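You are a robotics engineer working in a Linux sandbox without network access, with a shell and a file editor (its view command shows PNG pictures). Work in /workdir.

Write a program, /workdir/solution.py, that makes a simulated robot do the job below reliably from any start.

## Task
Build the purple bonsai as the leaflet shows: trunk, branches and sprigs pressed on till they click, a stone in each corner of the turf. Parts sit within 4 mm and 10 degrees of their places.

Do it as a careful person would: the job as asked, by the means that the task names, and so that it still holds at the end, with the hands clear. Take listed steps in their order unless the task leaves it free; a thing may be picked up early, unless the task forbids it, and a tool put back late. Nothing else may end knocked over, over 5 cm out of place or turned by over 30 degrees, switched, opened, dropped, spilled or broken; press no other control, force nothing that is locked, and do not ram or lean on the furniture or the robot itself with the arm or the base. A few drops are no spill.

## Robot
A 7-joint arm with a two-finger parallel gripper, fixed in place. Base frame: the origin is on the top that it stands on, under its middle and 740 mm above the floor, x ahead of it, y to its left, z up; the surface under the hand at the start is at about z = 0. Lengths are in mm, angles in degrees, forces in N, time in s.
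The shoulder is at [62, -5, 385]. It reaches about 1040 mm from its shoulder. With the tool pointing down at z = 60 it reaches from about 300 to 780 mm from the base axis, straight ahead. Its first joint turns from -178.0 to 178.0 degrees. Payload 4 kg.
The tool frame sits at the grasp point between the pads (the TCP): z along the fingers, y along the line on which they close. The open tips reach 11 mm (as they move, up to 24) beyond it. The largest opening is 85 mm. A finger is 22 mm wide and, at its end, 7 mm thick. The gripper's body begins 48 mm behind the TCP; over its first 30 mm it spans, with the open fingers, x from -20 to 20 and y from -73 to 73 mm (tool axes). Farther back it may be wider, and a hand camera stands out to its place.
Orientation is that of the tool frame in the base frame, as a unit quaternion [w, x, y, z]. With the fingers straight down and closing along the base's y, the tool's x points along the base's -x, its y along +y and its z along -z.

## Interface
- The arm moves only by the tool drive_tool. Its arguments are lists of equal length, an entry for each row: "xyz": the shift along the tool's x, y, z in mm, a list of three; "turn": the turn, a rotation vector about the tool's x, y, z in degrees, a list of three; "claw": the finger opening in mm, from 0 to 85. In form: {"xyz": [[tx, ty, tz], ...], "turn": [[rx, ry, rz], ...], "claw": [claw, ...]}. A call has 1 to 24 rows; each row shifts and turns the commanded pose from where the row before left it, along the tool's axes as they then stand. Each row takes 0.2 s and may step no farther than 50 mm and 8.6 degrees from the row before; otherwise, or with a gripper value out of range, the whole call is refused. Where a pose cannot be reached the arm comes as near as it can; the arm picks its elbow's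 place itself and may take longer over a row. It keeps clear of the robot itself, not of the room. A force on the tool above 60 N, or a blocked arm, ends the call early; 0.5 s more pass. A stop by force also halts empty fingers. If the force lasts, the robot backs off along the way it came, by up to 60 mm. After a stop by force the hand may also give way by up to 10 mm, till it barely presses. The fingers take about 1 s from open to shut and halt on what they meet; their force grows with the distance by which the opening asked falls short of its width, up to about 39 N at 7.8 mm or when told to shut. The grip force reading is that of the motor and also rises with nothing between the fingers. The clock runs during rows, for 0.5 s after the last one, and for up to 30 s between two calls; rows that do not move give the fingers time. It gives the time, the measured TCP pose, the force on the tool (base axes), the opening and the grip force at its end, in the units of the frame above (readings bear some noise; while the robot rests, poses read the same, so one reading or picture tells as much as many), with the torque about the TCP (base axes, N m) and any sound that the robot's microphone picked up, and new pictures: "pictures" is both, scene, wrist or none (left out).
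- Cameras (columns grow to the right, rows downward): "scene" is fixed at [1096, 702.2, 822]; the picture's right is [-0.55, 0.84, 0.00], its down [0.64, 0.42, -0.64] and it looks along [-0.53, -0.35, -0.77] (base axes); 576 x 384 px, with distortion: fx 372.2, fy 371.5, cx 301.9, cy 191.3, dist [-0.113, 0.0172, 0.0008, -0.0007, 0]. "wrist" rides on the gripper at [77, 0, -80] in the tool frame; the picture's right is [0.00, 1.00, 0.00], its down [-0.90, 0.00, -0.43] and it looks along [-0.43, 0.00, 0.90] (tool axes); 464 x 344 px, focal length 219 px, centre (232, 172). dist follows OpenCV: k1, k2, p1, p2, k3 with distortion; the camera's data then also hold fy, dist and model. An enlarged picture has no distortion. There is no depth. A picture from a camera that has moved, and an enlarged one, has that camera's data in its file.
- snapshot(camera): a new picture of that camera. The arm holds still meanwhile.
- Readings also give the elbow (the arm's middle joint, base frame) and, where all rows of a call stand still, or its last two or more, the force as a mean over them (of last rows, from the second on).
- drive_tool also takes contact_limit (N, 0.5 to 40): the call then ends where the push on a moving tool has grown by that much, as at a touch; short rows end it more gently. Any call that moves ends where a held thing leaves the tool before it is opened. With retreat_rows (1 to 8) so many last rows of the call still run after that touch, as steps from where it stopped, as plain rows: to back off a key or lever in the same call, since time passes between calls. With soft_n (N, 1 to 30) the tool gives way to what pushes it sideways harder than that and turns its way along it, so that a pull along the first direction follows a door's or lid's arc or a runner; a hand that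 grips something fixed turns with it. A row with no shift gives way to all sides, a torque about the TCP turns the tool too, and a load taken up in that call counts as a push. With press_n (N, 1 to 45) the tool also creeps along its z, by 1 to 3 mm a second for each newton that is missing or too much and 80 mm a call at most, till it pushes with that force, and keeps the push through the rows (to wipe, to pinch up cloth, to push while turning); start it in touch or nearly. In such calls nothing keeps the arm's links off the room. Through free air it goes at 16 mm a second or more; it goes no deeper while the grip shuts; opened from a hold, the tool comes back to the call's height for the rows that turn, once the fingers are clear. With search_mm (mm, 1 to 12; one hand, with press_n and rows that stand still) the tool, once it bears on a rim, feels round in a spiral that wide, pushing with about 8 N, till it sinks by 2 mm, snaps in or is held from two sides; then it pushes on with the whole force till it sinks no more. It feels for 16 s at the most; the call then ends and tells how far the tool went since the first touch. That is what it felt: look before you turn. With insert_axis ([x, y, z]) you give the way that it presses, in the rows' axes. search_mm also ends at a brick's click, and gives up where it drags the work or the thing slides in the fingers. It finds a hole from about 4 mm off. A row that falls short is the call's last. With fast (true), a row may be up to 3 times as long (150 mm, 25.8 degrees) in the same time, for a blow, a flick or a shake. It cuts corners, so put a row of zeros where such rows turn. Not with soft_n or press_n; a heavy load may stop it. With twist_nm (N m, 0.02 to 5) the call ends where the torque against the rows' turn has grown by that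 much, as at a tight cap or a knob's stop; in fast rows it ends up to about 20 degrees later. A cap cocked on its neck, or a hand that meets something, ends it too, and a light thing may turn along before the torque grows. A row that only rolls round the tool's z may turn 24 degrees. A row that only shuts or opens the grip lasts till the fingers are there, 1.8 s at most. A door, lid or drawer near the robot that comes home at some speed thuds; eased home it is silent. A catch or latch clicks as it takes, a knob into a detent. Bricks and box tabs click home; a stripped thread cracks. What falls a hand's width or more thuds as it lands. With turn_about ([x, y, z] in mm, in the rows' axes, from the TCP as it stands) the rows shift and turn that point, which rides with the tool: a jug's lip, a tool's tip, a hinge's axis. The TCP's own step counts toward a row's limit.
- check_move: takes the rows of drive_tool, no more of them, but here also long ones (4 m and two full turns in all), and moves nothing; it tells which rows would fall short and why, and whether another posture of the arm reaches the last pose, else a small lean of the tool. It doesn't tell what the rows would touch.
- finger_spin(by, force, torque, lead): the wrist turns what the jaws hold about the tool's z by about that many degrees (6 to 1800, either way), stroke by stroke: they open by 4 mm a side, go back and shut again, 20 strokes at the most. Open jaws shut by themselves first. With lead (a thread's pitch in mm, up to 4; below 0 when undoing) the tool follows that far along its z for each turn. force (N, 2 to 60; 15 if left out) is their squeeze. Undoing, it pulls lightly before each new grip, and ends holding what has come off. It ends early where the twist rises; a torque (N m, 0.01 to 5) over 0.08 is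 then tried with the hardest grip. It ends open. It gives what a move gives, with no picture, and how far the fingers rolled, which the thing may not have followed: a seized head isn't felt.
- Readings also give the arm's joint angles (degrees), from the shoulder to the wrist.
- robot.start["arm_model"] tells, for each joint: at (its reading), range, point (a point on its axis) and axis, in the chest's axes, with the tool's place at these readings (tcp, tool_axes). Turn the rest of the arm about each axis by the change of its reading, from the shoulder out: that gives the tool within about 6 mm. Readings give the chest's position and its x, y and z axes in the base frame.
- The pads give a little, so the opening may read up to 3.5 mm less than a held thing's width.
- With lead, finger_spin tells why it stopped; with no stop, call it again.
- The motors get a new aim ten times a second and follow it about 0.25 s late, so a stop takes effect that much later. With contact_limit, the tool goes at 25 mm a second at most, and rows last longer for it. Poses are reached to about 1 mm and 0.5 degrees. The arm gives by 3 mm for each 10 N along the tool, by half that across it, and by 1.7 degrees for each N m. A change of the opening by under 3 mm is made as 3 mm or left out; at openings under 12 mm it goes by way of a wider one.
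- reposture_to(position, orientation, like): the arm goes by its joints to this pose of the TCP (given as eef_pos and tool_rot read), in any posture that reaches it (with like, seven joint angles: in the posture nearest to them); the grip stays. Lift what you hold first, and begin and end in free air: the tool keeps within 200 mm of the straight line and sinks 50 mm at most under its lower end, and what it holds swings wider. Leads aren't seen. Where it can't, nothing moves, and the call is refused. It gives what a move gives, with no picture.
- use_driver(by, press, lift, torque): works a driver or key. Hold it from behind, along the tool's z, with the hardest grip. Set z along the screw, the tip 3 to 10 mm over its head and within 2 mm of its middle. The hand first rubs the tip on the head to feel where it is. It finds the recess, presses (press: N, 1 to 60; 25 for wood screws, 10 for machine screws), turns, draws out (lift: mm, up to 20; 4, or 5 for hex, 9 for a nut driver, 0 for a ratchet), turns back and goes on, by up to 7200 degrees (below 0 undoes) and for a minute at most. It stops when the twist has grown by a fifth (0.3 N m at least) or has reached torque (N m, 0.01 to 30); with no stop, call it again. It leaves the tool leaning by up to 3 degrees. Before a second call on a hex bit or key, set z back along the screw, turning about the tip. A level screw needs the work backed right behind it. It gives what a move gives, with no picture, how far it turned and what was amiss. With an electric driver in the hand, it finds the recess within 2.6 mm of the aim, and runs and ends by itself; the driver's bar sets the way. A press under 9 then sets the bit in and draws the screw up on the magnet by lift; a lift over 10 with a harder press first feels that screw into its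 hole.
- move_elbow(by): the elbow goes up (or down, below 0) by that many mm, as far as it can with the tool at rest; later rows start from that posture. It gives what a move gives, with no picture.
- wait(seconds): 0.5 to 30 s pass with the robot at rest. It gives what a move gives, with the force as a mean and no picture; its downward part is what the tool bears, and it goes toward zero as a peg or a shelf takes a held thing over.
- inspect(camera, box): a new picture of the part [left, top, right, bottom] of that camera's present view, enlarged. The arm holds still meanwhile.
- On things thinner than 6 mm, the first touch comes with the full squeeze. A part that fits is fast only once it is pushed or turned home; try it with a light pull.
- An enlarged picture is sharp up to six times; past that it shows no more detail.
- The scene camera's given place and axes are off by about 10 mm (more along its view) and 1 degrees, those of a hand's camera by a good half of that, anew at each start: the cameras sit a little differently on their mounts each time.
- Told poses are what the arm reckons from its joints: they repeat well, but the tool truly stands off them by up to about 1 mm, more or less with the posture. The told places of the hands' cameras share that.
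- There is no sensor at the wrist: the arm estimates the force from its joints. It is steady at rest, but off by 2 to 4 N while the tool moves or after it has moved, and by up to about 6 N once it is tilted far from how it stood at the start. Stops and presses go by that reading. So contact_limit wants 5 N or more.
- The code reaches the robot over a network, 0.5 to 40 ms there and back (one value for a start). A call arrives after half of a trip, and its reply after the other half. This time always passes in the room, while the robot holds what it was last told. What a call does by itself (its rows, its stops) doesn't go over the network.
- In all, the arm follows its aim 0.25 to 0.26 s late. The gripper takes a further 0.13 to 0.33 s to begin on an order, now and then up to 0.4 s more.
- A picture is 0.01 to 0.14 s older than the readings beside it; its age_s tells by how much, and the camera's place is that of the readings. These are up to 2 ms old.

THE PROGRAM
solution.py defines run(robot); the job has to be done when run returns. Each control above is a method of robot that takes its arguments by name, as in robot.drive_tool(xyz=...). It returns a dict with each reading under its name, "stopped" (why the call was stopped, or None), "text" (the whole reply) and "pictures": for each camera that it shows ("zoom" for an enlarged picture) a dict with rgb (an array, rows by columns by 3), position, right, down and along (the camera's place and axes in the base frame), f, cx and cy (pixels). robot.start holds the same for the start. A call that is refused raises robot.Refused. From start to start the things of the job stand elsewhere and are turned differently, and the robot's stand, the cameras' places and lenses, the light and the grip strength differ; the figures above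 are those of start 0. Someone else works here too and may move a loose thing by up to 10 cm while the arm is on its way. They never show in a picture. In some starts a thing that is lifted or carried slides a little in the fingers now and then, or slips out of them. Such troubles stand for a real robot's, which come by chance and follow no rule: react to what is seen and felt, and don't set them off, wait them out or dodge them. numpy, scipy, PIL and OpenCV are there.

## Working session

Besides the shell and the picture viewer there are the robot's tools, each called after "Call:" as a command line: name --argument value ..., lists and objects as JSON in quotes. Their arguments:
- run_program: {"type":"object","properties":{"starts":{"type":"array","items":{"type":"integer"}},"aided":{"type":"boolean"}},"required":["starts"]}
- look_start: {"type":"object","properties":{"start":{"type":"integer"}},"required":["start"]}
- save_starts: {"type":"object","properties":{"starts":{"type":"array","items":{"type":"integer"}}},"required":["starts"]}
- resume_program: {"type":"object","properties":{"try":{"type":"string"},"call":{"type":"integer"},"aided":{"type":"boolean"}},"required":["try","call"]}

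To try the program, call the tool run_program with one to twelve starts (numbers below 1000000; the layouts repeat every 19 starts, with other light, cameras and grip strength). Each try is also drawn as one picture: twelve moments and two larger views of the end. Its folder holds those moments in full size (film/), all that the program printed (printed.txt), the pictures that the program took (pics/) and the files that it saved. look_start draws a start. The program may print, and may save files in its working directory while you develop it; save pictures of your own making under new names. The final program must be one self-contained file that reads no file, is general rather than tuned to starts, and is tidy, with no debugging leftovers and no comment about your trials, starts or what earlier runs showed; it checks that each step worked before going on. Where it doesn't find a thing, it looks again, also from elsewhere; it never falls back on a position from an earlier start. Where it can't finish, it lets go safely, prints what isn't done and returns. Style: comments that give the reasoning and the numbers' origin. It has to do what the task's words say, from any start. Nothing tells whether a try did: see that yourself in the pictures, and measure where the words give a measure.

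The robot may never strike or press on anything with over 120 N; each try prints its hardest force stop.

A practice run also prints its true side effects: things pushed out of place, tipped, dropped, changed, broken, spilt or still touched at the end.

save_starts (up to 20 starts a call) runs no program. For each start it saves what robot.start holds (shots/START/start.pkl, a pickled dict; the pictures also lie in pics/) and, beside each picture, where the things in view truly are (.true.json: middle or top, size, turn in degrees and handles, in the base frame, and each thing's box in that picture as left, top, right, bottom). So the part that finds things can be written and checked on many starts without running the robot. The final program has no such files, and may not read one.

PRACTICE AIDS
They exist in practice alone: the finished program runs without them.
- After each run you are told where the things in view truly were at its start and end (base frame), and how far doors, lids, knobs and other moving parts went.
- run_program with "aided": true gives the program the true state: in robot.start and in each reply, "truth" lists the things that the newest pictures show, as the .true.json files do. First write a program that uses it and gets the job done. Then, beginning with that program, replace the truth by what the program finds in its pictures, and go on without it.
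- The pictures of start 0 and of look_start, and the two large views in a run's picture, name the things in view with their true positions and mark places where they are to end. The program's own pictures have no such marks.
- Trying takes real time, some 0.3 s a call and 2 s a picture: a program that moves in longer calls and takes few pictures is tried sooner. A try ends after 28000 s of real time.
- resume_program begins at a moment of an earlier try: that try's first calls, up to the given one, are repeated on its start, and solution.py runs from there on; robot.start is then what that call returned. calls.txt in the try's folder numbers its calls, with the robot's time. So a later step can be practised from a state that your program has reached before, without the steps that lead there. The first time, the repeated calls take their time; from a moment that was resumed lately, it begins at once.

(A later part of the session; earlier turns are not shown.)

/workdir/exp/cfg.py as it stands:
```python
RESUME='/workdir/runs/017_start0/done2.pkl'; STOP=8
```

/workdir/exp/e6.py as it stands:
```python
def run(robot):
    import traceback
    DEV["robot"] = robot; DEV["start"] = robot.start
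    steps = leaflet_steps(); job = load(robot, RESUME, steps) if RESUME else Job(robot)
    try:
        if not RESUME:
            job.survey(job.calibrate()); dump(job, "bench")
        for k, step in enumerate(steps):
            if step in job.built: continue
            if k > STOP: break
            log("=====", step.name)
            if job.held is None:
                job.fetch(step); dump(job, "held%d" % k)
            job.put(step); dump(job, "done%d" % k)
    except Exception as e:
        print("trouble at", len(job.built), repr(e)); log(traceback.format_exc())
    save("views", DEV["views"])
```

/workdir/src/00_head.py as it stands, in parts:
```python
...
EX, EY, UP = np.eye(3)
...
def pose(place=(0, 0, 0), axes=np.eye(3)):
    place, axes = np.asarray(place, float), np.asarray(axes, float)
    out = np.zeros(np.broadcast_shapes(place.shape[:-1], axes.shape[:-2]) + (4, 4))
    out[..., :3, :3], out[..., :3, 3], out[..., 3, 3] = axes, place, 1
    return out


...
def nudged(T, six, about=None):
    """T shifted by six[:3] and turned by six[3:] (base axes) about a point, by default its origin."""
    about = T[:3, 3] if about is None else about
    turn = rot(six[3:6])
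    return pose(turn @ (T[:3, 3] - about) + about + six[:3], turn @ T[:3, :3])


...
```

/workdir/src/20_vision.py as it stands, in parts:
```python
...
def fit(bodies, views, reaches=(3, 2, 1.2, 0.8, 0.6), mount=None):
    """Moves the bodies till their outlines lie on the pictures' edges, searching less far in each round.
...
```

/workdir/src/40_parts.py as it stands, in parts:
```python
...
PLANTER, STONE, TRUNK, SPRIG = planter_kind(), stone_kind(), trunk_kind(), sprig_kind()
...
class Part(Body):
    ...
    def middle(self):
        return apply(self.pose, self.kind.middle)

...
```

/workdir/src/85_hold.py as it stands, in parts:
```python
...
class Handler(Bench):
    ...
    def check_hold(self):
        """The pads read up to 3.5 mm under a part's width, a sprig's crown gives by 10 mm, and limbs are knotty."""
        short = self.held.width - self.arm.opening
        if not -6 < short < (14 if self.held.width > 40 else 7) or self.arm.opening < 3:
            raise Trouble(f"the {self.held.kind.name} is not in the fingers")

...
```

```bash
cd /workdir && cat src/72_find_parts.py src/80_bench.py
```

```text
def pallor_step(view, inner, outer, full):
    """How much paler the outer points look than the inner ones, from -1 to 1."""
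    seen = (view.probe("open", inner) > 0.99) & (view.probe("open", outer) > 0.99)
    return np.clip((view.probe("pallor", outer) - view.probe("pallor", inner)) / full, -1, 1) * seen


def find_board(kind, views, places):
    """A board is told from the table by its slightly warmer colour. Its stripes mimic edges, so the steel pegs decide."""
    a, b = kind.core[-1, :2]
    ticks = np.linspace(-0.9, 0.9, 10)
    edge = np.vstack([block((-a, a), b * ticks, [BOARD_TOP]), block(a * ticks, (-b, b), [BOARD_TOP])])
    outward = np.where(np.abs(edge) >= [a, b, 99], np.sign(edge), 0)
    pegs = np.array(kind.pins)

    def steps(T, inner, outer, full):
        inner, outer = apply(T, inner), apply(T, outer)
        return np.array([pallor_step(view, inner, outer, full) * (np.abs(view.probe("pallor", outer) - 0.62) < 0.3)
                         * (view.probe("pallor", inner) > 0.3) * (view.probe("lilac", inner) < 0) for view in views])

    def rate(T, widths, peg_weight):
        score = np.mean([steps(T, edge - w * outward, edge + w * outward, 0.06).mean((0, 2)) for w in widths], 0)
        if peg_weight:
            spots = np.minimum(*(np.abs(steps(T, pegs, pegs + side * EY, 0.12)) for side in (-14, 14)))
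            score += peg_weight * spots.mean((0, 2))
        return score

    poses = level_poses(places, 10)
    poses = climb(poses[poses[:, 1, 0] >= 0], lambda T: rate(T, (8, 18, 35), 0), np.array([10, 10, 0, 0, 0, 4]), seeds=40, rounds=4, tries=30)[0]
    turns = axis_turns(UP, np.add.outer((0, 180), np.arange(-6, 7, 2)).ravel())
    near = pose(block(np.arange(-40, 41, 4), np.arange(-8, 9, 4), [0])[:, None], turns).reshape(-1, 4, 4)
    poses = np.vstack([T @ near for T in distinct(poses, 3, 25, 7)])
    poses, scores = climb(poses, lambda T: rate(T, (3, 8), 1), np.array([3, 3, 0, 0, 0, 1]), seeds=20, rounds=5, tries=30)
    log(kind.name, poses[0, :2, 3], "score %.2f" % scores[0])  # DEV
    return Part(kind, poses[0]) if scores[0] > 0.2 else None


def pick_peaks(points, votes, views, radius, need):
    """The points that most views vote for (views x points). Each one that is taken explains the votes along its rays."""
    peaks = []
    while True:
        total = np.where((votes > 0.4).sum(0) >= need, votes.sum(0), -np.inf)
        if not len(total) or total.max() < 0.6 * need:
            return peaks
        peak = points[total.argmax()]
        peaks.append(peak)
        for row, view in zip(votes, views):
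            behind = norm(np.cross(points - peak, unit(peak - view.pose[:3, 3]))) < radius
            row[behind] = np.minimum(row[behind], 0)
        votes[:, norm(points - peak) < 1.2 * radius] = -1


def facing(view, points, radius, count):
    """Round each point, a ring that faces the camera."""
    axes = frame_zy(points - view.pose[:3, 3], view.pose[:3, 1])
    return points[:, None] + ring([0, 0, 0], radius, count) @ np.swapaxes(axes, 1, 2)


def open_mean(view, values, points):
    """The mean over those points that are not hidden; it fades if most of them are."""
    return values.sum(-1) / np.maximum(view.probe("open", points).sum(-1), 0.55 * points.shape[-2])


def crown_votes(view, points):
    inner, outer = np.concatenate([facing(view, points, 8, 4), facing(view, points, 18, 12)], 1), facing(view, points, 29, 12)
    return open_mean(view, view.probe("lilac", inner), inner) - 0.5 * np.maximum(view.probe("purple", outer), 0).mean(-1)


STEM_PROBES = np.vstack([ring([0, 0, z], 3, 4) for z in (3, 8, 13)])


def find_sprigs(views, places):
    """Crowns first (lying, propped up or standing), then the way each stem points."""
    points = (places[:, None] + np.outer((21, 32, 43), UP)).reshape(-1, 3)
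    points = points[sum(view.probe("lilac", points) > 0 for view in views) >= min(2, len(views))]
    votes = np.array([crown_votes(view, points) for view in views]).reshape(len(views), -1)
    return [pose_sprig(views, crown) for crown in pick_peaks(points, votes, views, 27, min(2, len(views)))]


def pose_sprig(views, crown):
    def rate(T):
        stem = apply(T, STEM_PROBES)
        score = -0.3 * np.maximum(4 - stem[..., 2].min(-1), 0) - 0.3 * np.maximum(16 - apply(T, CROWN)[:, 2], 0)
        for view in views:
            beyond = view.probe("stem", apply(T, ring([0, 0, -7], 3, 4))).mean(-1)
            score += 2 * crown_votes(view, apply(T, CROWN)) + (view.probe("lilac", stem) + view.probe("stem", stem)).mean(-1) - 0.3 * beyond
        return score

    axes = frame_zy(np.vstack([heading(np.arange(0, 360, 10), e) for e in (-35, 0, 35)] + [UP, -UP]), unit([0.31, 0.83, 0.47]))
    poses = climb(pose(crown - axes @ CROWN, axes), rate, np.array([3, 3, 4, 10, 10, 10]), CROWN, seeds=6, tries=40)[0]
    return Part(SPRIG, poses[0], (2, 2, 2, 6, 6, 6))


def stone_votes(view, points):
    inner, outer = facing(view, points, 6.5, 10), facing(view, points, 23, 10)
    return np.minimum(-open_mean(view, pallor_step(view, inner, outer, 0.1), outer), open_mean(view, view.probe("white", inner), inner))


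def find_stones(views, places):
    points = places + 10 * UP
    points = points[sum(view.probe("white", points) > 0 for view in views) >= min(2, len(views))]
    votes = np.array([stone_votes(view, points) for view in views]).reshape(len(views), -1)
    return [pose_stone(views, middle - 10 * UP) for middle in pick_peaks(points, votes, views, 20, min(2, len(views)))]


def pose_stone(views, foot):
    """The votes follow the lit side and may be 8 mm off. The steepest views show the cleanest outline."""
    views = [view for view in views if view.probe("open", foot[None] + 10 * UP)[0] > 0.5]
    views = sorted(views, key=lambda view: -unit(view.pose[:3, 3] - foot)[2])[:3]
    rough = Part(STONE, pose(foot), (8, 8, 0.1, 0.1, 0.1, 40))
    fit([rough], views, (12, 10, 8, 6, 5))
    stones = [Part(STONE, rough.pose @ T, (3, 3, 0.1, 0.3, 0.3, 25)) for T in level_poses([0, 0, 0], 45)]
    for stone in stones:
        fit([stone], views, (5, 4, 3, 2, 1.2, 0.8))
    return max(stones, key=lambda stone: stone.match)


@lru_cache(None)
def probes_of(kind):
    """Rows of colour, points, weight, and the leeway in mm that a collar's far side calls for."""
    black = np.vstack([limb[::2, :3] for limb in kind.shape.limbs] + [[0, 0, 16], [0, 0, 22]])
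    return [("black", black, 2.0, 0), ("green", np.array(kind.pins) + 6 * UP, 0.35 * len(kind.pins), 2),
            *((colour, np.array([middle], float), 0.5, 12) for colour, middle in kind.collars.items())]


def black_score(kind, poses, views, leeway):
    """A collar that is not seen may just be hidden by the part itself, so that counts little against a pose."""
    score = 0
    for colour, points, weight, more in probes_of(kind):
        points = apply(poses, points)
        for view in views:
            score += weight * np.maximum(view.probe(colour, points, leeway + more), -0.3 if colour in kind.collars else -1).mean(-1)
    return score / len(views)


def find_spots(views, colour, allowed):
    """Places where the views agree on a small patch of this colour; collars may show in one view only."""
    spots = [(view, view.blobs(colour)[0][:40]) for view in views]
    points = np.vstack([view.on_level(pixels, z) for view, pixels in spots for z in range(4, 110, 5)])
    points = points[allowed(points)]
    points = points[np.all([view.probe("black", points, 40) + view.probe("open", points) > -0.2 for view in views], 0)]
    votes = np.array([np.maximum(view.probe(colour, points, 8), -0.1) for view in views]).reshape(len(views), -1)
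    return pick_peaks(points, votes, views, 12, min(2 if colour == "green" else 1, len(views)))[:14 if colour == "green" else 3]


ANY_TURN = Rotation.random(2000, random_state=0).as_matrix()


def black_candidates(kind, views, spots, allowed):
    """Hangs the part by its pins and collars on the spots of their colours, turned every way, and fits the best poses."""

    def rate(T, leeway):
        lowest = (apply(T, kind.balls[::5, :3])[..., 2] - kind.balls[::5, 3]).min(-1)  # it lies on the table or a board
        return black_score(kind, T, views, leeway) - 0.04 * np.maximum(np.abs(lowest - 7) - 7 - leeway / 2, 0)

    hooks = [("green", pin + 6 * UP) for pin in kind.pins] + list(kind.collars.items())
    poses = [pose(place - ANY_TURN @ hook, ANY_TURN) for colour, hook in hooks for place in spots[colour]]
    if not poses:
        return []
    poses = np.vstack(poses)
    feet = apply(poses, np.array([[0, 0, 10], *kind.pins]))
    poses = poses[(feet[..., 2].min(-1) > -8) & (feet[..., 2].min(-1) < 50) & allowed(apply(poses, kind.middle))]
    if not len(poses):
        return []
    poses = climb(poses, lambda T: rate(T, 20), np.array([4, 4, 4, 8, 8, 8]), kind.middle, seeds=100, rounds=4, tries=25)[0]
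    poses = climb(poses, lambda T: rate(T, 5), np.array([3, 3, 3, 4, 4, 4]), kind.middle, seeds=40, rounds=6, tries=30)[0]
    parts = [Part(kind, T) for T in distinct(poses, 4, 15, 15)]
    for part in parts:
        fit([part], views, (5, 4, 3, 2, 1.2, 0.8))
        part.rank = part.match + 0.3 * rate(part.pose[None], 5)[0]
    log(kind.name, [(round(p.rank, 2), round(p.match, 2), p.middle.round()) for p in parts])  # DEV
    return [part for part in parts if part.match > 0.33]


def find_black_parts(kinds, views, allowed):
    """The branches are much alike, so each place goes to the kind that fits it best."""
    spots = {colour: find_spots(views, colour, allowed) for colour in {"green"}.union(*(kind.collars for kind in kinds))}
    found = []
    for part in sorted((part for kind in kinds for part in black_candidates(kind, views, spots, allowed)), key=lambda p: -p.rank):
        if all(other.kind is not part.kind and not overlap(part, other) for other in found):
            found.append(part)
    return found


def overlap(a, b):
    return (cKDTree(a.balls[:, :3]).query(b.balls[:, :3])[0] < 7).mean() > 0.15


def presence(part, views):
    """From -1 to 1, how well the views show a part where it is thought to be."""
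    if part.kind is STONE:
        twin = Part(STONE, part.pose, (1, 1, 0.5, 1, 1, 3))
        fit([twin], views)
        return 2 * twin.match - 0.6
    if part.kind is SPRIG:
        return np.mean([crown_votes(view, apply(part.pose, CROWN)[None])[0] for view in views])
    points = apply(part.pose, probes_of(part.kind)[0][1])
    return np.mean([open_mean(view, view.probe("black", points, 6), points) for view in views])


def find_in_hand(held, view, opening):
    """The pads centre a part, but it may roll between them or slide."""
    if held.kind is SPRIG:
        held.shape = sprig_shape(min(opening / 40, 1))
        held.pose = pose(held.pose[:3, 3], frame_zy(held.pose[:3, 2], EY))
    fit([held], [view], (5, 4, 3, 2, 1.2, 0.8, 0.6))


# ---------------------------------------------------------------- the work bench: what is where, and moving over it

BLACK_KINDS = (TRUNK, *BRANCHES.values())
LEAFLET = Shape([("white", sheet((-210.4, 210.4), (5, 306)))])
STAND_SCREEN = screen_of([block((-97, 123), (-135, 220), (50, 104)), drum(60, 0, 100, 440, 55, count=8), drum(-55, 175, 100, 600, 35, count=8)])
POT = np.vstack([rounded(117, 72, 14, RIM + 1), rounded(117, 72, 14, 56), rounded(102, 57, 14, 0)])


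class Bench:
    def __init__(self, robot):
        self.arm = Arm(robot)
        self.kin = self.arm.kin
        self.planter = self.table = self.leaflet = self.held = None
        self.boards, self.loose = [], []
        self.built = []  # the steps that are done
        self.surveyed = False

    def tree(self):
        return [Part(step.kind, self.planter.pose @ step.seat) for step in self.built]

    def obstacles(self, without=None):
        """Till all things are found, the lowest 130 mm over the table count as taken, and the leaflet as larger."""
        doubt = 3 if self.surveyed else 35
        tent = np.vstack([sheet((-212 - doubt, 212 + doubt), (0, 308 + doubt)) - doubt * EY, block((-212, 212), (0, 260), [0])])
        rims = [chain_balls([(*a, 3), (*b, 3)], 8) for a, b in ((tent[0], tent[1]), (tent[1], tent[3]), (tent[3], tent[2]))]
        walls = [[0, -1, 0, TABLE_DEPTH - 45], [-1, 0, 0, TABLE_HALF + 250]]  # the bamboo wall's rails; the side wall
        things = [thing for thing in (self.planter, *self.boards, *self.loose, *self.tree()) if thing is not without]
        blocks = [np.float32([[0, 0, 1, 0 if self.surveyed else -130]]), faces(apply(self.leaflet, tent)), *STAND_BLOCKS,
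                  *(np.float32([wall] @ inv(self.table)) for wall in walls),
                  *(faces(apply(thing.pose, thing.kind.core)) for thing in things if thing.kind.core is not None)]
        return Obstacles(blocks, [STAND_BALLS, placed_balls(self.leaflet, np.vstack(rims))] + [thing.balls for thing in things])

    def over_table(self, points, margin):
        local = apply(inv(self.table), points)
        return (np.abs(local[..., 0]) < TABLE_HALF - margin) & (local[..., 1] > margin) & (local[..., 1] < TABLE_DEPTH - margin)

    def travel(self, q, tool, obstacles):
        """To a tool pose, in a posture near q. What is carried stays over the table, in case it should slip."""
        q, miss = self.kin.refine(tool, q)
        ends = np.array([self.arm.tool[:3, 3], tool[:3, 3]])

        def allowed(places):
            return self.over_table(places, 60) | (norm((places[:, None] - ends)[..., :2]).min(1) < 70) | (self.held is None)

        load = self.held.balls if self.held else None
        route = find_route(self.kin, obstacles, self.arm.joints, q, round(self.arm.opening), load, allowed) if miss < 2 else None
        log("route", None if route is None else len(route), "miss %.1f" % miss, q.round())  # DEV
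        if route is not None:
            self.arm.follow(route)
        return route is not None

    def vantage(self, target, distance, unlike=(), elevations=(88, 70, 55), rolled=False, steep=False):
        """Shows the hand camera a target, from a side (or with a roll) unlike that of earlier views. The target is
        put 12 degrees above the picture's middle, away from the fingers."""
        obstacles = self.obstacles()
        sides = np.vstack([heading(np.arange(0, 360, 30.0 if e < 85 else 360), e) for e in elevations])
        sight = target + sides[:, None] * np.arange(55, distance, 12)[:, None]
        hidden = short_of(np.minimum(obstacles.ball_gap(sight, 0), obstacles.block_gap(sight)), 20) if self.surveyed else 0 * sides[:, 0]
        axes = frame_zy(-sides, EY)[:, None] @ axis_turns(UP, np.arange(0, 360, 30.0)) @ rot([-12, 0, 0])
        cameras = pose((target + distance * sides)[:, None], axes).reshape(-1, 4, 4)
        tools = cameras @ inv(self.arm.mount)
        cost, q = best_postures(self.kin, obstacles, [tools], self.arm.joints)
        cost += np.repeat(6 * hidden + 3 * steep * norm(sides[:, :2]), axes.shape[1]) + np.where(obstacles.hand_gap(tools, round(self.arm.opening)) > 25, 0, np.inf)
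        for view in unlike:
            cost += 5 * short_of(angle_between(cameras[:, :3, 3] - target, view.pose[:3, 3] - target), 42)
            cost += 3 * rolled * short_of(angle_between(cameras[:, :3, 0], view.pose[:3, 0]), 80)
        if not any(self.travel(q[k], tools[k], obstacles) for k in np.argsort(cost)[:6] if np.isfinite(cost[k])):
            if distance > 450:
                raise Trouble("no place to look from")
            self.vantage(target, distance + 90, unlike, elevations, rolled, steep)

    def look_round(self, target, distance, radius, count, elevations=(88, 70, 55), from_above=False):
        views = []
        for _ in range(count):
            self.vantage(target, distance, views, elevations, steep=from_above and not views)
            views.append(self.arm.look(target, radius))
        return views

    def find_room(self, view):
        planter = self.planter.pose if self.planter else find_planter([view])
        leaflet = None if planter is None else find_leaflet([view], planter)
        if leaflet is not None:
            self.planter = self.planter or Part(PLANTER, planter, play=(15, 15, 0.5, 0.05, 0.05, 5))
            self.leaflet, self.table = leaflet, find_table([view], leaflet)
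        return leaflet is not None

    def calibrate(self):
        """Finds the planter, and with it how the two cameras really sit. Returns the views."""
        arm = self.arm
        arm.glide(shifted(arm.aim, max(420 - arm.aim[2, 3], 20) * UP))  # the leaflet is 270 mm high
        if not self.find_room(arm.scene) and not self.find_room(arm.look(camera="scene")):
            raise Trouble("the planter and the leaflet are not to be seen")
        DEV["tag"] = "cal"  # DEV
        views = []
        for distance in (400, 300, 260, 330, 260, 400):
            middle = apply(self.planter.pose, [0, 0, 60])
            self.vantage(middle, distance, views, rolled=True)
            views.append(arm.look(middle, 130 if distance < 400 else 220))
            if len(views) == 1 and (found := find_planter(views)) is not None:
                self.planter.pose = found
        arm.mount = fit([self.planter], views, (20, 15, 10, 6, 4, 3, 2, 1.2, 0.8, 0.6), NOMINAL_MOUNT)
        ends = self.planter.pose @ level_poses([0, 0, 0], 180)
        self.planter.pose = ends[probe_score(ends, DISC_PROBES, views).argmax()]
        arm.mount = fit([self.planter], views, mount=arm.mount)
        log("planter", self.planter.pose[:3, 3], azimuth_of(self.planter.pose[:3, 0]), "match", self.planter.match, probe_score(ends, DISC_PROBES, views), "mount", arm.mount[:3, 3])  # DEV
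        if self.planter.match < 0.4:
            raise Trouble("the planter could not be measured")
        return views

    def screened(self, views, pot=True):
        """The views, knowing what stands in the way of the loose parts."""
        screens = [STAND_SCREEN, screen_of([sheet((-215, 215), (0, 312))], self.leaflet)] + bool(pot) * [screen_of([POT], self.planter.pose)]
        return [view.behind(screens + self.tree()) for view in views]

    def survey(self, views=()):
        """Looks over both halves of the table with both cameras, and finds everything anew."""
        arm, halves = self.arm, []
        for x in (330, -370):
            DEV["tag"] = "near" if x > 0 else "far"  # DEV
            halves.append(self.look_round(apply(self.table, [x, 240, 20]), 420, 400, 3))
            DEV["tag"] = "scene"  # DEV
            close = arm.look(apply(self.planter.pose, [0, 0, 60]), 150, "scene")
            if not arm.scene_is_calibrated and (found := calibrate_scene(close, self.planter.pose)) is not None:
                arm.scene.pose, arm.scene_is_calibrated = found, True
                self.find_room(arm.scene)
            halves[-1].append(arm.look(apply(self.table, [-x, 240, 20]), 300, "scene"))
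        (*near, far_scene), (*far, near_scene) = halves
        if arm.scene_is_calibrated:
            far_scene.pose = arm.scene.pose
            near, far = near + [near_scene], far + [far_scene]
        leaflet = Body(LEAFLET, self.leaflet, (10, 10, 0.1, 0.1, 0.1, 2))
        fit([leaflet], [view.behind([screen_of([POT], self.planter.pose)]) for view in [*views, *near, *far]], (15, 10, 6, 4, 3, 2))
        log("leaflet match", leaflet.match, (leaflet.pose - self.leaflet)[:3, 3])  # DEV
        self.leaflet, self.surveyed = leaflet.pose, True
        boards = [find_board(kind, self.screened(some), apply(self.table, block(side * np.arange(100, 550, 20), np.arange(100, 450, 20), [0])))
                  for kind, some, side in zip(BOARDS, (near, far), (1, -1))]
        self.boards, self.loose = [board for board in boards if board], []
        self.take_stock([*views, *near, *far], apply(self.table, [0, 300, 0]), 800, (SPRIG, STONE, *BLACK_KINDS))

    def places(self, middle, radius):
        """A fine grid of points on the table, the boards and the turf, and which of them are in the planter."""
        places = around(middle * [1, 1, 0], radius, 7)
        on_leaflet, in_planter = apply(inv(self.leaflet), places), np.abs(apply(inv(self.planter.pose), places))
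        inside = np.all(in_planter < [100, 55, 9], 1)
        free = inside | np.any(in_planter > [112, 67, 9], 1)
        free &= self.over_table(places, -12) & (norm(places - middle * [1, 1, 0]) < radius)
        free &= (np.abs(on_leaflet[:, 0]) > 212) | (on_leaflet[:, 1] < -5)
        for board in self.boards:
            places[np.all(np.abs(apply(inv(board.pose), places)) <= board.kind.core[-1], 1), 2] = BOARD_TOP
        places[inside, 2] = TURF
        return places[free], inside[free]

    def take_stock(self, views, middle, radius, kinds):
        """Finds the loose parts of these kinds round a point. They replace those that were thought to be there."""
        places, inside = self.places(middle, radius)
        outer, inner = self.screened(views), self.screened(views, pot=False)
        found = []
        for kind, finder in ((SPRIG, find_sprigs), (STONE, find_stones)):
            if kind in kinds:
                found += finder(outer, places[~inside]) + (finder(inner, places[inside]) if self.built and inside.any() else [])
        wanted = [kind for kind in BLACK_KINDS if kind in kinds and all(step.kind is not kind for step in self.built)]
        if wanted:
            found += find_black_parts(wanted, inner if self.built else outer,
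                                      lambda p: self.over_table(p, -20) & (norm((p - middle)[:, :2]) < radius + 60))
        found = [part for part in found if not any(overlap(part, other) for other in self.tree())]

        def outdated(old):
            in_sight = sum(view.probe("open", ring(old.middle, 12, 6)).min() > 0.5 for view in outer) >= 2
            return (any(new.kind is old.kind and (old.kind in BLACK_KINDS or norm(new.middle - old.middle) < 25) for new in found)
                    or old.kind in kinds and in_sight and norm((old.middle - middle)[:2]) < radius - 25)

        self.loose = [old for old in self.loose if not outdated(old)] + found
        for part in found:
            part.views = inner if part.middle[2] > TURF else outer
        log("stock", [(p.kind.name[:5], *p.middle.round().astype(int).tolist(), round(float(angle_between(p.pose[:3, 2], UP)))) for p in found], len(self.loose))  # DEV
        return found
```

```bash
cd /workdir && python - <<'E'
import re
p='src/85_hold.py'; s=open(p).read()
s=s.replace('''        short = self.held.width - self.arm.opening
        if not -6 < short < (14 if self.held.width > 40 else 7) or self.arm.opening < 3:''','''        short = self.held.width - self.arm.opening
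        if not -6 < short < (14 if self.held.kind in (SPRIG, STONE) else 7) or self.arm.opening < 3:''')
open(p,'w').write(s)
p='src/72_find_parts.py'; s=open(p).read()
s=s.replace('''    fit([held], [view], (5, 4, 3, 2, 1.2, 0.8, 0.6))
''','''    if held.kind is STONE and opening < 29:  # it has turned its narrow side to the pads
        across = held.pose[:3, 1] * np.sign(held.pose[1, 1])
        held.pose = nudged(held.pose, np.r_[0, -held.middle[1], 0, np.degrees(np.cross(across, EY))], held.middle)
        held.width = 27
    fit([held], [view], (5, 4, 3, 2, 1.2, 0.8, 0.6))
''')
open(p,'w').write(s)
E
./prep.py 017 done2 8; cat prep.py lg.sh
```

```text
2022 solution.py
017_start0 call 146 t 238.7 [['146', '238.8', 's', 'inspect'], ['147', '242.7', 's', 'reposture_to']]
#!/usr/bin/env python3
# prep.py [run state [stop]] : builds solution.py (optionally to resume) and tells the call number
import sys,glob,pickle,os
a=sys.argv[1:]; main=os.environ.get('MAIN','exp/e6.py')
path=None; stop=int(a[2]) if len(a)>2 else 99
if a and a[0]!='-':
    R=glob.glob(f'/workdir/runs/{a[0]}*')[0]; path=f'{R}/{a[1]}.pkl'; t=pickle.load(open(path,'rb'))['t']
    calls=[l.split() for l in open(R+'/calls.txt') if l[0].isdigit()]
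    n=max(int(c[0]) for c in calls if float(c[1])<=t+0.45); print(os.path.basename(R),'call',n,'t',t,calls[n-1:n+1])
open('/workdir/exp/cfg.py','w').write(f'RESUME={path!r}; STOP={stop}\n')
os.system('cd /workdir && ./build.sh exp/cfg.py exp/state.py '+main)
#!/bin/bash
# lg.sh run [from-pattern] [n] : compact log
f=$(ls -d /workdir/runs/$1*|head -1)/log.txt
awk -v p="${2:-.}" 'f||$0~p{f=1;print}' $f | grep -v " dq \|picture\| wait \|reposture\| route \|STATE\|^ *[~^]*$" | sed -e 's/joints allow a turn[^|]*//; s/np.float64//g; s/array//g; s/drive_tool/D/; s/contact_limit/cl/; s/  */ /g' | cut -c1-${W:-260} | head -${3:-60}
```

Call:
resume_program --try "017_start0" --call 146 --aided true

```text
start 0: the program ran to its end; ended at 752 s after 295 calls; force stops 0; side effects: tree sprig5 is still touched; picture: runs/019_start0/film.png
truly, at the start (base frame, mm): tree planter middle [520.0, 240.0, 41.0], turned 180.0 degrees; marble stone middle [475.0, 112.0, 10.0], turned 51.0 degrees; marble stone middle [510.0, 390.0, 10.0], turned -35.0 degrees; marble stone middle [563.0, 132.0, 10.0], turned 49.0 degrees; marble stone middle [377.0, 359.0, 10.0], turned -33.0 degrees; wrapped trunk middle [884.0, 372.0, 45.0], turned -109.0 degrees; long branch middle [885.0, 226.0, 50.0], turned -174.0 degrees; short branch middle [598.0, 395.0, 26.0], turned -100.0 degrees; forked branch middle [732.0, 135.0, 23.0], turned 127.0 degrees; round sprig middle [43.0, 350.0, 21.0], turned 30.0 degrees; round sprig middle [343.0, 189.0, 21.0], turned 171.0 degrees; round sprig middle [76.0, 444.0, 21.0], turned -176.0 degrees; round sprig middle [358.0, 291.0, 21.0], turned -80.0 degrees; round sprig middle [220.0, 317.0, 44.0], turned 180.0 degrees; round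 sprig middle [379.0, 436.0, 21.0], turned -139.0 degrees; round sprig middle [263.0, 455.0, 21.0], turned 144.0 degrees
truly, at the end (base frame, mm): tree planter middle [520.0, 240.0, 41.0], turned 180.0 degrees; marble stone middle [592.0, 208.0, 66.0], turned 177.0 degrees; marble stone middle [444.0, 272.0, 66.0], turned 178.0 degrees; marble stone middle [445.0, 207.0, 66.0], turned 178.0 degrees; marble stone middle [593.0, 273.0, 66.0], turned -180.0 degrees; wrapped trunk middle [529.0, 223.0, 153.0], turned 179.0 degrees; long branch middle [618.0, 241.0, 163.0], turned -178.0 degrees; short branch middle [448.0, 241.0, 182.0], turned 179.0 degrees; forked branch middle [533.0, 164.0, 203.0], turned -179.0 degrees; round sprig middle [343.0, 189.0, 21.0], turned 171.0 degrees; round sprig middle [76.0, 444.0, 21.0], turned -176.0 degrees; round sprig middle [358.0, 291.0, 21.0], turned -80.0 degrees; round sprig middle [221.0, 317.0, 44.0], turned -180.0 degrees; round sprig middle [379.0, 436.0, 21.0], turned -139.0 degrees; round sprig middle [263.0, 455.0, 21.0], turned 144.0 degrees; round sprig middle [262.0, 209.0, 35.0], turned -34.0 degrees
trouble at 8 Trouble('the sprig is not in the fingers')
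```

```bash
cd /workdir && W=400 ./lg.sh 019 "===== trunk" 140
```

```text
 44 ===== trunk
 45 ranks [4.7]
 49 trunk [((1.6), (0.64), ([881., 372., 46.])), ((1.32), (0.4), ([883., 370., 43.])), ((1.15), (0.17), ([885., 378., 44.]))]
 49 stock [('trunk', 881, 372, 46, 90)] 14
 49 pick 48 seat 624 both 30 best 3.8
 50 D {} -> t334 [773.3, 378.6, 154.7] F[-0.4, -0.6, 3.1] w31.5 
 53 grip 1451 cost 3.8 width 21.0 z in part [-0.4 -0.6 -0.7] at [ 2.4 49.6 106.8] z [ 0.7 -0. -0.7]
 54 sharpened ((0.4135444556216168), (0.19693756145583532)) match 0.64 [965.9 340.9 30. ] [-0.3 -0.9 0.2] [-0.9 0.3 -0. ]
 54 truth [([884.0, 372.0, 45.0], -109.0, 91)] 
 55 D {} -> t345 [838.6, 384.8, 102.9] F[-0.4, -0.6, 2.1] w31.5 
 56 D {'cl': 7} -> t347 [866.8, 383.6, 77.3] F[-0.2, -0.1, 3.8] w31.5 
 57 D {} -> t349 [866.7, 383.8, 77.5] F[-0.9, 0.7, 2.9] w20.6 
 60 D {'cl': 25} -> t352 [867.5, 383.6, 117.5] F[0.4, -0.6, -0.3] w20.6 
 61 in hand [-0.5 -0.2 0. ] [0.6 0. 0.8] match 0.64 213 [0.4 0.2 0.6 0.4 0.4 0.4]
 61 truth [([885.0, 372.0, 85.0], -109.0, 91)] ('mine', ([966.3, 341.2, 69.2]), [-0.32, -0.93, 0.19], [-0.94, 0.33, -0.01])
 62 bring [1.1]
 70 planter moved [1.6 0. 0.1] 0.040265527479965986 match 0.68 155
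 70 D {} -> t365 [527.9, 190.1, 196.9] F[-0.4, 0.1, -1.4] w20.6 
 71 line up: held [ 0.2 -0.3 -0.7] [-0.2 0.5 -0.3] match 0.72 206 target [ 0.2 -0.3 -0. ] match 0.63 168
 71 truth [([529.0, 223.0, 178.0], 180.0, 1)] ('mine', ([529.6, 238.8, 90.3]), [-1.0, -0.01, 0.0], [0.0, 0.01, 1.0])
 71 D {} -> t366 [527.4, 190.6, 192.5] F[-0.4, 1.1, -2.3] w20.6 
 72 D {'cl': 8} -> t368 [527.5, 190.1, 186.4] F[-0.6, 0.3, -3.1] w20.6 | stopped in row 6: the force on the tool changed by as much as was asked; the commanded pose now lies on the row's line, as far along as the tool got
 73 touch at [ 0.2 -0.7 15.9]
 88 D {'press_n': 25, 'insert_axis': [0.7095850958329455, -0.0012869124209064497, 0.7046185745693697], 'search_mm': 4} -> t387 [528.2, 183.9, 169.6] F[-0.9, -0.4, 6.9] w20.6 | the tool went since the first touch: [0.3, -6.5, -3.8]
 88 pressed at [ 0.8 -6.9 -1.2]
 89 rested at [ 0.8 -6.8 -1.2]
 90 D {} -> t389 [528.1, 184.2, 170.0] F[-0.5, 0.7, 5.4] w20.6 
 90 eased at [ 0.7 -6.6 -0.8]
 91 D {} -> t391 [528.1, 184.3, 170.9] F[-1.2, 0.7, -1.5] w26.2 
 92 D {} -> t394 [505.2, 136.7, 214.1] F[0.1, -0.1, -2.5] w26.2 
 93 truth [([530.0, 223.0, 154.0], -179.0, 0)] ('mine', ([529.8, 240.2, 64.6]), [-1.0, 0.0, 0.0], [0.0, -0.0, 1.0])
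 93 ===== long branch
 93 ranks [22.7]
 97 long branch [((1.82), (0.83), ([884., 225., 50.])), ((1.09), (0.25), ([883., 225., 48.])), ((1.14), (0.35), ([881., 223., 53.])), ((0.54), (0.07), ([1064., 205., 75.]))]
 97 stock [('long ', 884, 225, 50, 2)] 13
 97 pick 2 seat 3 both 0 best inf
 99 detour 5.4 84 248
 100 D {} -> t406 [759.4, 274.9, 129.8] F[0.7, -1.3, 2.9] w26.2 
 102 grip 1 cost 5.4 width 15.0 z in part [ 0.8 0.3 -0.5] at [ 5.7 -6. 43.5] z [ 0.8 0.4 -0.5]
 103 sharpened ((0.3406603268096249), (0.3206052788892846)) match 0.85 [834.8 220.6 13.7] [ 1. 0.1 -0. ] [0. 0. 1.]
 103 truth [([885.0, 226.0, 50.0], -174.0, 2)] 
 104 D {} -> t416 [812.6, 201.5, 77.6] F[0.3, -0.4, 1.7] w26.2 
 104 D {'cl': 7} -> t418 [842.5, 215.8, 57.1] F[-1.0, -1.5, 1.5] w26.2 
 105 D {} -> t420 [842.7, 215.5, 57.5] F[-0.4, -1.4, 1.7] w14.3 
 107 D {'cl': 25} -> t423 [842.7, 215.8, 97.2] F[-0.4, -0.5, -0.7] w14.3 
 108 in hand [-0.6 -0.2 0.2] [0. 1.3 0.2] match 0.87 284 [0.1 0.1 0.2 0.1 0.2 0.2]
 108 truth [([884.0, 226.0, 90.0], -174.0, 1)] ('mine', ([834.5, 221.4, 52.7]), [1.0, 0.1, -0.01], [0.01, -0.0, 1.0])
 108 bring [2.7 3.3 3.5 4.3]
 115 D {} -> t435 [436.3, 409.2, 52.2] F[0.5, -1.4, 3.5] w14.3 
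 116 D {'cl': 5} -> t437 [436.4, 409.5, 42.8] F[0.0, 0.2, 4.1] w14.3 
 117 D {} -> t438 [436.4, 409.5, 42.6] F[-0.3, -0.5, 3.1] w19.6 
 118 D {} -> t440 [388.5, 414.6, 93.1] F[0.4, 0.1, 1.9] w19.6 
 118 ranks [2.3]
 123 long branch [((1.79), (0.8), ([471., 393., 26.])), ((1.39), (0.45), ([471., 393., 28.])), ((0.72), (0.16), ([471., 258., 60.])), ((0.74), (0.22), ([474., 253., 54.]))]
 123 stock [('long ', 471, 393, 26, 16)] 13
 123 pick 48 seat 3 both 2 best 2.4
 124 D {} -> t454 [421.7, 457.1, 160.2] F[2.2, -1.6, 1.9] w32.9 
 129 grip 140 cost 2.4 width 21.0 z in part [-0.3 0. -1. ] at [ 4.8 -0. 32.8] z [-0.4 0.3 -0.9]
 130 sharpened ((0.7575308940299141), (0.13903723460898726)) match 0.72 [424.1 425.2 3.5] [ 0.8 -0.5 -0.3] [ 0.2 -0.2 1. ]
 130 truth [([473.0, 394.0, 25.0], 149.0, 16)] 
 131 D {} -> t474 [449.6, 404.4, 66.4] F[1.7, 1.5, -0.5] w32.9 
 132 D {'cl': 7} -> t476 [434.4, 416.5, 33.2] F[0.8, -0.1, -1.8] w32.9 
 132 D {} -> t477 [434.4, 416.4, 33.3] F[0.8, 0.0, -1.8] w20.6 
 134 D {'cl': 25} -> t481 [434.5, 416.3, 73.8] F[1.0, 0.4, -2.6] w20.6 
 135 in hand [-0.4 -0. -0.7] [ 0.1 0.1 -0.5] match 0.64 450 [0.1 0. 0.1 0.1 0.2 0.1]
 135 truth [([472.0, 394.0, 66.0], 149.0, 16)] ('mine', ([424. , 425. , 44.6]), [0.83, -0.5, -0.27], [0.2, -0.19, 0.96])
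 135 bring [1.1]
 147 planter moved [-1.2 0.5 -0. ] 0.10403719482095534 match 0.70 130
 148 D {} -> t502 [573.6, 240.7, 179.1] F[0.1, 0.5, -1.3] w20.6 
 148 line up: held [-0.3 0.3 -1. ] [-0.7 -0.9 0.7] match 0.38 304 target [ 0.4 -0.1 0.1] match 0.70 126
 148 truth [([619.0, 243.0, 181.0], -177.0, 3)] ('mine', ([568.6, 240.5, 148.5]), [1.0, -0.01, -0.01], [0.01, 0.02, 1.0])
 149 D {} -> t503 [573.9, 240.4, 175.2] F[1.7, 1.1, 0.7] w20.6 
 151 D {'cl': 8} -> t506 [575.9, 240.3, 158.8] F[2.2, 0.2, 6.5] w20.6 
 153 touch at [2.2 0.3 1.3]
 163 D {'press_n': 25, 'insert_axis': [0.24846719594109187, 0.01851070679613596, 0.968463425367775], 'search_mm': 4} -> t515 [572.9, 238.9, 158.5] F[1.1, 1.5, -0.5] w20.6 | the tool went since the first touch: [-3.2, -1.4, -0.3] | heard: snap, snap | stopped in row 4: it sank and bears again, or is held from two sides; the commanded pose is now the measured one
 163 pressed at [-0.8 -1.1 1.1]
 164 rested at [-0.8 -1. 1.1]
 165 D {} -> t517 [572.9, 239.0, 158.5] F[2.1, 2.1, -5.8] w20.6 
 165 eased at [-0.8 -1. 1.1]
 167 D {} -> t519 [573.0, 239.0, 158.6] F[1.1, 0.5, -0.1] w25.5 
 168 D {} -> t521 [589.5, 237.3, 228.9] F[0.5, 0.4, -0.3] w25.5 
 168 truth [([618.0, 241.0, 163.0], -178.0, 0)] ('mine', ([568.7, 240.6, 126.5]), [1.0, -0.0, -0.0], [0.0, -0.0, 1.0])
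 168 ===== short branch
 168 ranks [1.6]
 174 short branch [((1.63), (0.66), ([598., 396., 27.]))]
 174 stock [('short', 598, 396, 27, 18)] 12
 174 pick 40 seat 16 both 11 best 1.6
 174 D {} -> t531 [544.3, 420.4, 170.5] F[1.1, 0.3, 2.7] w32.9 
 176 grip 137 cost 1.6 width 21.0 z in part [ 0. 0. -1.] at [ 0. 0. 33.4] z [ 0.1 0.3 -1. ]
 177 sharpened ((0.18050590868041863), (0.07297679669175432)) match 0.68 [607.7 443.3 4.1] [-0.2 -0.9 -0.3] [-0.1 -0.3 1. ]
 177 truth [([598.0, 395.0, 26.0], -100.0, 17)] 
 177 D {} -> t537 [599.5, 423.6, 71.7] F[-0.4, 0.0, 0.3] w32.5 
 179 D {'cl': 7} -> t539 [603.9, 434.1, 35.6] F[1.2, 0.2, 0.2] w32.5 
 179 D {} -> t541 [604.0, 434.0, 35.8] F[1.3, 0.2, 0.6] w20.6 
 182 D {'cl': 25} -> t544 [603.7, 433.8, 75.7] F[-0.9, -0.6, -1.4] w20.6 
 183 in hand [-2.4 -0.3 0.5] [ 0.8 -1.2 -0.3] match 0.71 111 [0.5 0.1 0.5 0.7 0.9 0.3]
 183 truth [([598.0, 395.0, 66.0], -99.0, 17)] ('mine', ([606.7, 441.1, 42.6]), [-0.16, -0.95, -0.28], [-0.1, -0.27, 0.96])
 183 bring [0.6]
 191 planter moved [-0.4 -0.3 -0.1] 0.20640369971651007 match 0.63 392
 192 D {} -> t555 [487.9, 240.2, 201.4] F[-0.4, 0.1, 0.0] w20.6 
 192 line up: held [-0.1 0.1 -0. ] [-0.2 0.4 -0.3] match 0.60 85 target [ 0.2 0.1 -0. ] match 0.70 376
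 192 truth [([448.0, 240.0, 203.0], 180.0, 1)] ('mine', ([486.1, 240.1, 167.6]), [-1.0, -0.0, -0.01], [-0.01, -0.0, 1.0])
 193 D {} -> t556 [487.9, 240.3, 197.0] F[-0.1, 0.0, 1.4] w20.6 
 195 D {'cl': 8} -> t558 [488.4, 241.1, 190.7] F[0.2, 1.8, 0.4] w20.6 | stopped in row 8: the force on the tool changed by as much as was asked; the commanded pose now lies on the row's line, as far along as the tool got
 196 touch at [-0.1 0. 10.5]
 198 D {'press_n': 25, 'insert_axis': [-0.020134986388389293, -0.013796564655400809, 0.9997020741835285], 'search_mm': 4} -> t562 [487.9, 241.1, 179.8] F[-0.3, 0.1, 1.2] w20.6 | the tool went since the first touch: [-0.4, 0.1, -10.9] | heard: snap | stopped in row 4: it sank and bears again, or is held from two sides; the commanded pose is now the measured one
 198 pressed at [-0.7 0.1 -0.5]
 199 rested at [-0.7 0.1 -0.5]
 200 D {} -> t564 [487.9, 241.1, 179.9] F[0.8, 0.1, -4.4] w20.6 
 200 eased at [-0.7 0.1 -0.4]
 201 D {} -> t566 [488.0, 241.1, 180.0] F[-0.3, -0.3, 1.0] w25.5 
 202 D {} -> t568 [486.6, 241.1, 252.0] F[1.3, 0.9, -1.1] w25.5 
 202 truth [([448.0, 241.0, 182.0], 179.0, 0)] ('mine', ([486.3, 240.4, 146.5]), [-1.0, 0.0, 0.0], [0.0, -0.0, 1.0])
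 202 ===== forked branch
 203 ranks [20.6]
 209 forked branch [((1.64), (0.61), ([730., 136., 23.]))]
 209 stock [('forke', 730, 136, 23, 70)] 11
 209 pick 3 seat 8 both 0 best inf
 210 detour 5.2 93 327
 211 D {} -> t586 [720.0, 66.6, 160.8] F[0.0, 0.4, -2.0] w22.4 
 212 grip 6 cost 5.2 width 11.0 z in part [ 0.2 -0.9 -0.4] at [23.5 47.2 64.7] z [ 0. 0.2 -1. ]
 212 sharpened ((0.3541016344599295), (0.061791879437134045)) match 0.64 [769.5 167. 25.4] [-0.1 -0.9 -0.4] [-0.9 -0. 0.3]
 212 truth [([732.0, 135.0, 23.0], 127.0, 70)] 
 213 D {} -> t590 [719.8, 113.6, 114.3] F[0.0, 0.1, -1.4] w22.4 
 214 D {'cl': 7} -> t592 [720.9, 123.4, 77.8] F[0.7, 1.1, -0.7] w22.4 
 215 D {} -> t593 [720.9, 123.3, 78.0] F[0.7, 0.9, 0.0] w11.5 
 217 D {'cl': 25} -> t597 [721.0, 123.7, 116.9] F[0.0, 1.2, -2.1] w11.5 
 218 in hand [-1.4 -1.1 0.8] [ 1. 0.2 -1. ] match 0.70 292 [0.1 0.1 0.3 0.2 0.3 0.1]
 218 truth [([732.0, 136.0, 62.0], 127.0, 70)] ('mine', ([768.1, 168.6, 63.5]), [-0.11, -0.89, -0.43], [-0.94, -0.05, 0.34])
 218 bring [ 2.3 5. 25.3 25.4]
 237 D {} -> t614 [450.2, 416.5, 68.3] F[0.7, -1.3, 5.2] w11.5 
 238 D {'cl': 5} -> t616 [449.4, 417.2, 60.5] F[0.1, -1.2, 7.8] w11.5 
 239 D {} -> t617 [449.9, 416.4, 59.3] F[0.2, -1.3, 4.7] w16.1 
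 241 D {} -> t619 [395.8, 443.5, 95.9] F[0.2, -0.9, 3.2] w16.1 
 241 ranks [1.9]
 250 forked branch [((1.59), (0.55), ([516., 383., 18.])), ((1.11), (0.27), ([516., 384., 18.])), ((0.83), (0.2), ([512., 389., 34.])), ((0.78), (0.16), ([510., 389., 24.]))]
 250 stock [('forke', 516, 383, 18, 59)] 11
 250 pick 0 seat 8 both 0 best inf
 251 detour 5.2 96 327
 253 D {} -> t639 [441.3, 420.2, 171.3] F[-0.1, 0.8, 2.5] w23.1 
```

View /workdir/runs/019_start0/film.png

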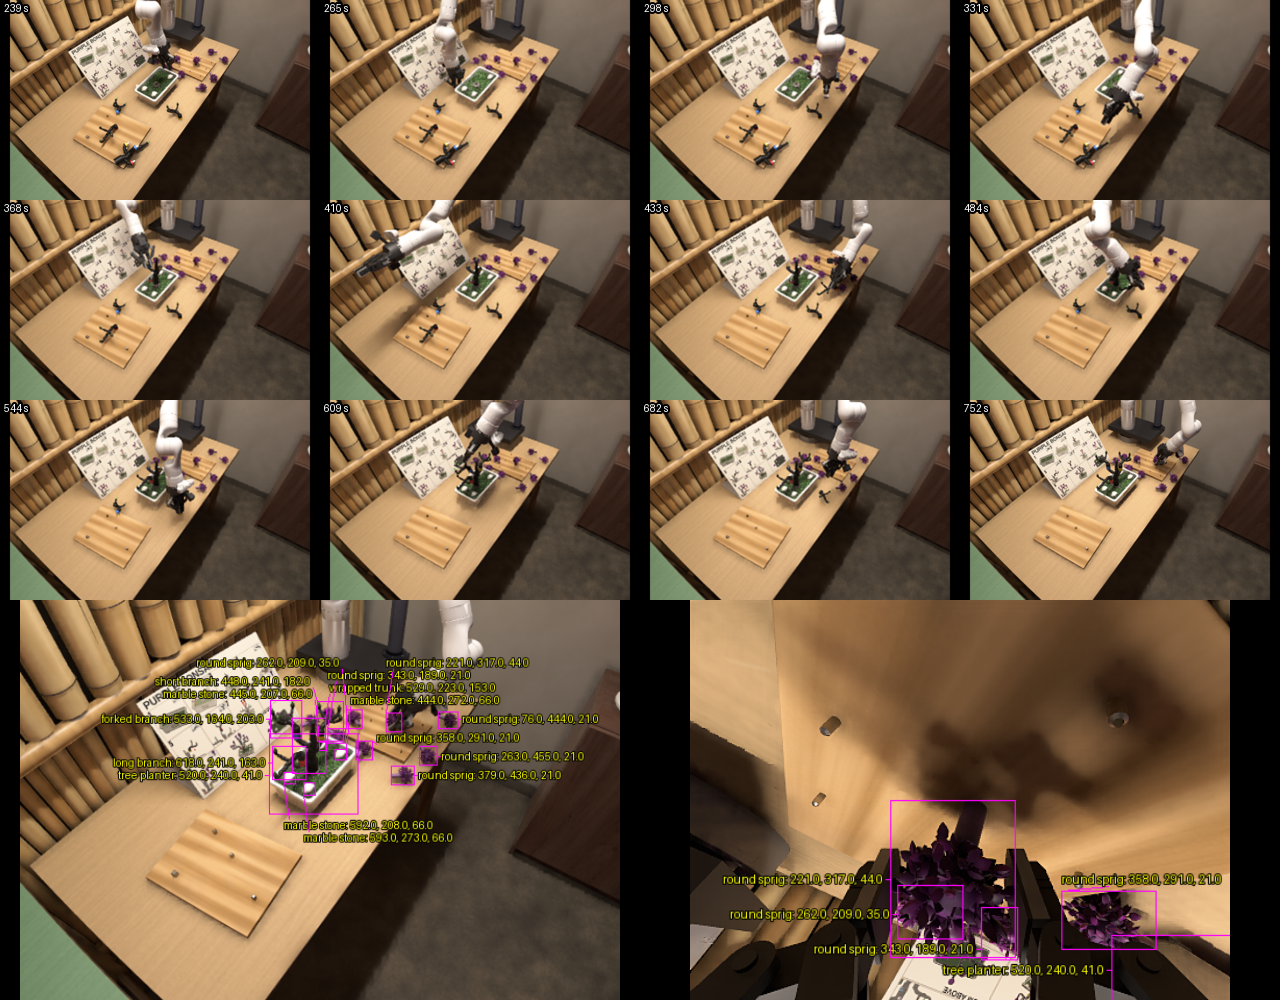

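```bash
cd /workdir && W=330 ./lg.sh 019 "^ *253 " 80 | grep -v "D {} ->" | cut -c1-330; grep -n "touch at\|pressed" runs/019_start0/log.txt | head -3; grep -A25 "touch at" runs/019_start0/log.txt | sed -n 1,4p | cut -c1-600
```

```text
 258 grip 9 cost 5.2 width 11.0 z in part [ 0.2 -0.7 -0.7] at [22.2 42.9 66.8] z [-0.2 -0. -1. ]
 259 sharpened ((0.7843945959216027), (0.4086274036150067)) match 0.58 [479.3 349.2 8.8] [ 0.1 1. -0.3] [0.8 0.1 0.5]
 259 truth [([516.0, 383.0, 19.0], -29.0, 58)] 
 261 D {'cl': 7} -> t654 [515.5, 386.6, 72.4] F[0.5, 0.5, 0.6] w23.1 
 265 D {'cl': 25} -> t659 [515.5, 386.3, 112.4] F[0.9, -0.2, -1.5] w11.2 
 266 in hand [-2. -0.1 -0.6] [-0.3 1.5 -0.5] match 0.73 241 [0.2 0.1 0.3 0.2 0.3 0.2]
 266 truth [([515.0, 383.0, 59.0], -29.0, 59)] ('mine', ([481.1, 349. , 48.5]), [0.09, 0.96, -0.27], [0.86, 0.06, 0.51])
 266 bring [2.4 2.4 2.6 2.8]
 273 D {'cl': 5} -> t668 [452.7, 413.9, 60.8] F[-0.7, -0.3, 6.4] w11.2 
 276 ranks [1.7]
 282 forked branch [((1.64), (0.71), ([489., 394., 27.])), ((0.93), (0.19), ([549., 250., 46.])), ((1.04), (0.26), ([562., 253., 48.])), ((0.92), (0.18), ([544., 271., 60.]))]
 282 stock [('forke', 489, 394, 27, 22)] 11
 282 pick 4 seat 8 both 4 best 1.6
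 285 grip 118 cost 1.6 width 21.0 z in part [ 0.2 0.1 -1. ] at [-4.6 -1.2 32.8] z [-0.2 -0. -1. ]
 286 sharpened ((0.464201270427463), (0.17177118125591245)) match 0.72 [463.9 356.2 4.1] [ 0.4 0.8 -0.4] [0.2 0.3 0.9]
 286 truth [([489.0, 395.0, 26.0], -29.0, 22)] 
 288 D {'cl': 7} -> t692 [470.5, 361.3, 35.9] F[1.3, -0.5, 0.5] w32.9 
 292 D {'cl': 25} -> t697 [470.9, 361.6, 76.1] F[1.9, -0.1, -0.6] w20.6 
 293 in hand [-0.8 -0.6 0.1] [-0.9 0. 1.1] match 0.68 333 [0.1 0.1 0.1 0.2 0.2 0.2]
 293 truth [([489.0, 395.0, 66.0], -30.0, 22)] ('mine', ([463.4, 355.7, 44. ]), [0.45, 0.82, -0.37], [0.23, 0.29, 0.93])
 293 bring [0.6]
 306 planter moved [ 0.7 0.5 -0.1] 0.7610334934074852 match 0.53 416
 308 line up: held [ 0. -0.6 -0.4] [ 0.5 -0.2 0.6] match 0.73 327 target [-0.3 0.5 -0.3] match 0.69 306
 308 truth [([533.0, 163.0, 224.0], -179.0, 0)] ('mine', ([532. , 199.5, 187.5]), [-0.0, -1.0, -0.01], [-0.01, -0.01, 1.0])
 314 D {'cl': 8} -> t716 [529.3, 203.5, 199.8] F[1.8, 0.5, 2.3] w20.6 | stopped in row 12: the force on the tool changed by as much as was asked; the commanded pose now lies on the row's line, as far along as the tool got
 315 touch at [0.2 0.7 0.9]
 320 D {'press_n': 25, 'insert_axis': [-0.26644182462120414, 0.00998986810533567, 0.9637992304560952], 'search_mm': 4} -> t720 [529.6, 203.7, 198.6] F[0.8, -0.3, 3.2] w20.6 | the tool went since the first touch: [0.0, 0.2, -1.1] | heard: snap | stopped in row 4: it sank and bears again, or is held from two sides; the commanded p
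 320 pressed at [ 0.5 0.9 -0.3]
 321 rested at [ 0.5 0.9 -0.3]
 323 eased at [ 0.4 0.9 -0.2]
 326 truth [([533.0, 164.0, 203.0], -179.0, 0)] ('mine', ([531.4, 198.9, 166.4]), [0.01, -1.0, -0.0], [0.0, -0.0, 1.0])
 326 ===== sprig on the forked branch's pin 1
 327 ranks [ 3.3 60. 5.4 20.6 1.6 1.9 20.7 1.2 2.9 2. ]
 334 stock [('sprig', 216, 317, 40, 17)] 10
 334 pick 302 seat 480 both 302 best 0.9
 337 grip 334 cost 0.9 width 42.0 z in part [ 0.4 -0.3 -0.9] at [-3.7 2.1 50.3] z [-0. -0.5 -0.9]
 338 sharpened ((0.17169835005452838), (0.23823068166103376)) match 0.00 [207.4 315.3 14. ] [ 0.8 -0.5 -0.2] [0.3 0.1 1. ]
 338 truth [([43.0, 350.0, 21.0], 30.0, 90), ([343.0, 189.0, 21.0], 171.0, 90), ([76.0, 444.0, 21.0], -176.0, 90), ([358.0, 291.0, 21.0], -80.0, 90), ([220.0, 317.0, 44.0], 180.0, 0), ([379.0, 436.0, 21.0], -139.0, 90), ([263.0, 455.0, 21.0], 144.0, 90)] 
 339 D {'cl': 7} -> t749 [219.6, 323.1, 62.5] F[1.8, -0.4, 3.8] w56.3 
 342 Traceback (most recent call last):
 File "solution.py", line 2018, in run
 job.fetch(step); dump(job, "held%d" % k)
 File "solution.py", line 1826, in fetch
 return self.pick(part, kind.grips, direct, q)
 File "solution.py", line 1858, in pick
 self.check_hold()
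 File "solution.py", line 1867, in check_hold
 raise Trouble(f"the {self.held.kind.name} is not in the fingers")
<run_path>.Trouble: the sprig is not in the fingers
100:  42 touch at [-0.1  0.6  3.1]
161:  73 touch at [ 0.2 -0.7 15.9]
163:  88 pressed at [ 0.8 -6.9 -1.2]
  42 touch at [-0.1  0.6  3.1]
  43 drive_tool {} -> t320 [447.8, 209.7, 86.6] F[1.0, 0.3, 1.2] w31.5 joints allow a turn about the tool's z of: [200.0, -260.0]
  43 drive_tool {} -> t323 [456.9, 215.8, 155.9] F[-0.1, 1.0, 0.1] w31.5 joints allow a turn about the tool's z of: [200.0, -250.0]
  44 wait {'seconds': 0.5} -> t324 [456.7, 215.7, 155.5] F[0.0, 0.9, -0.2] w31.5 
```

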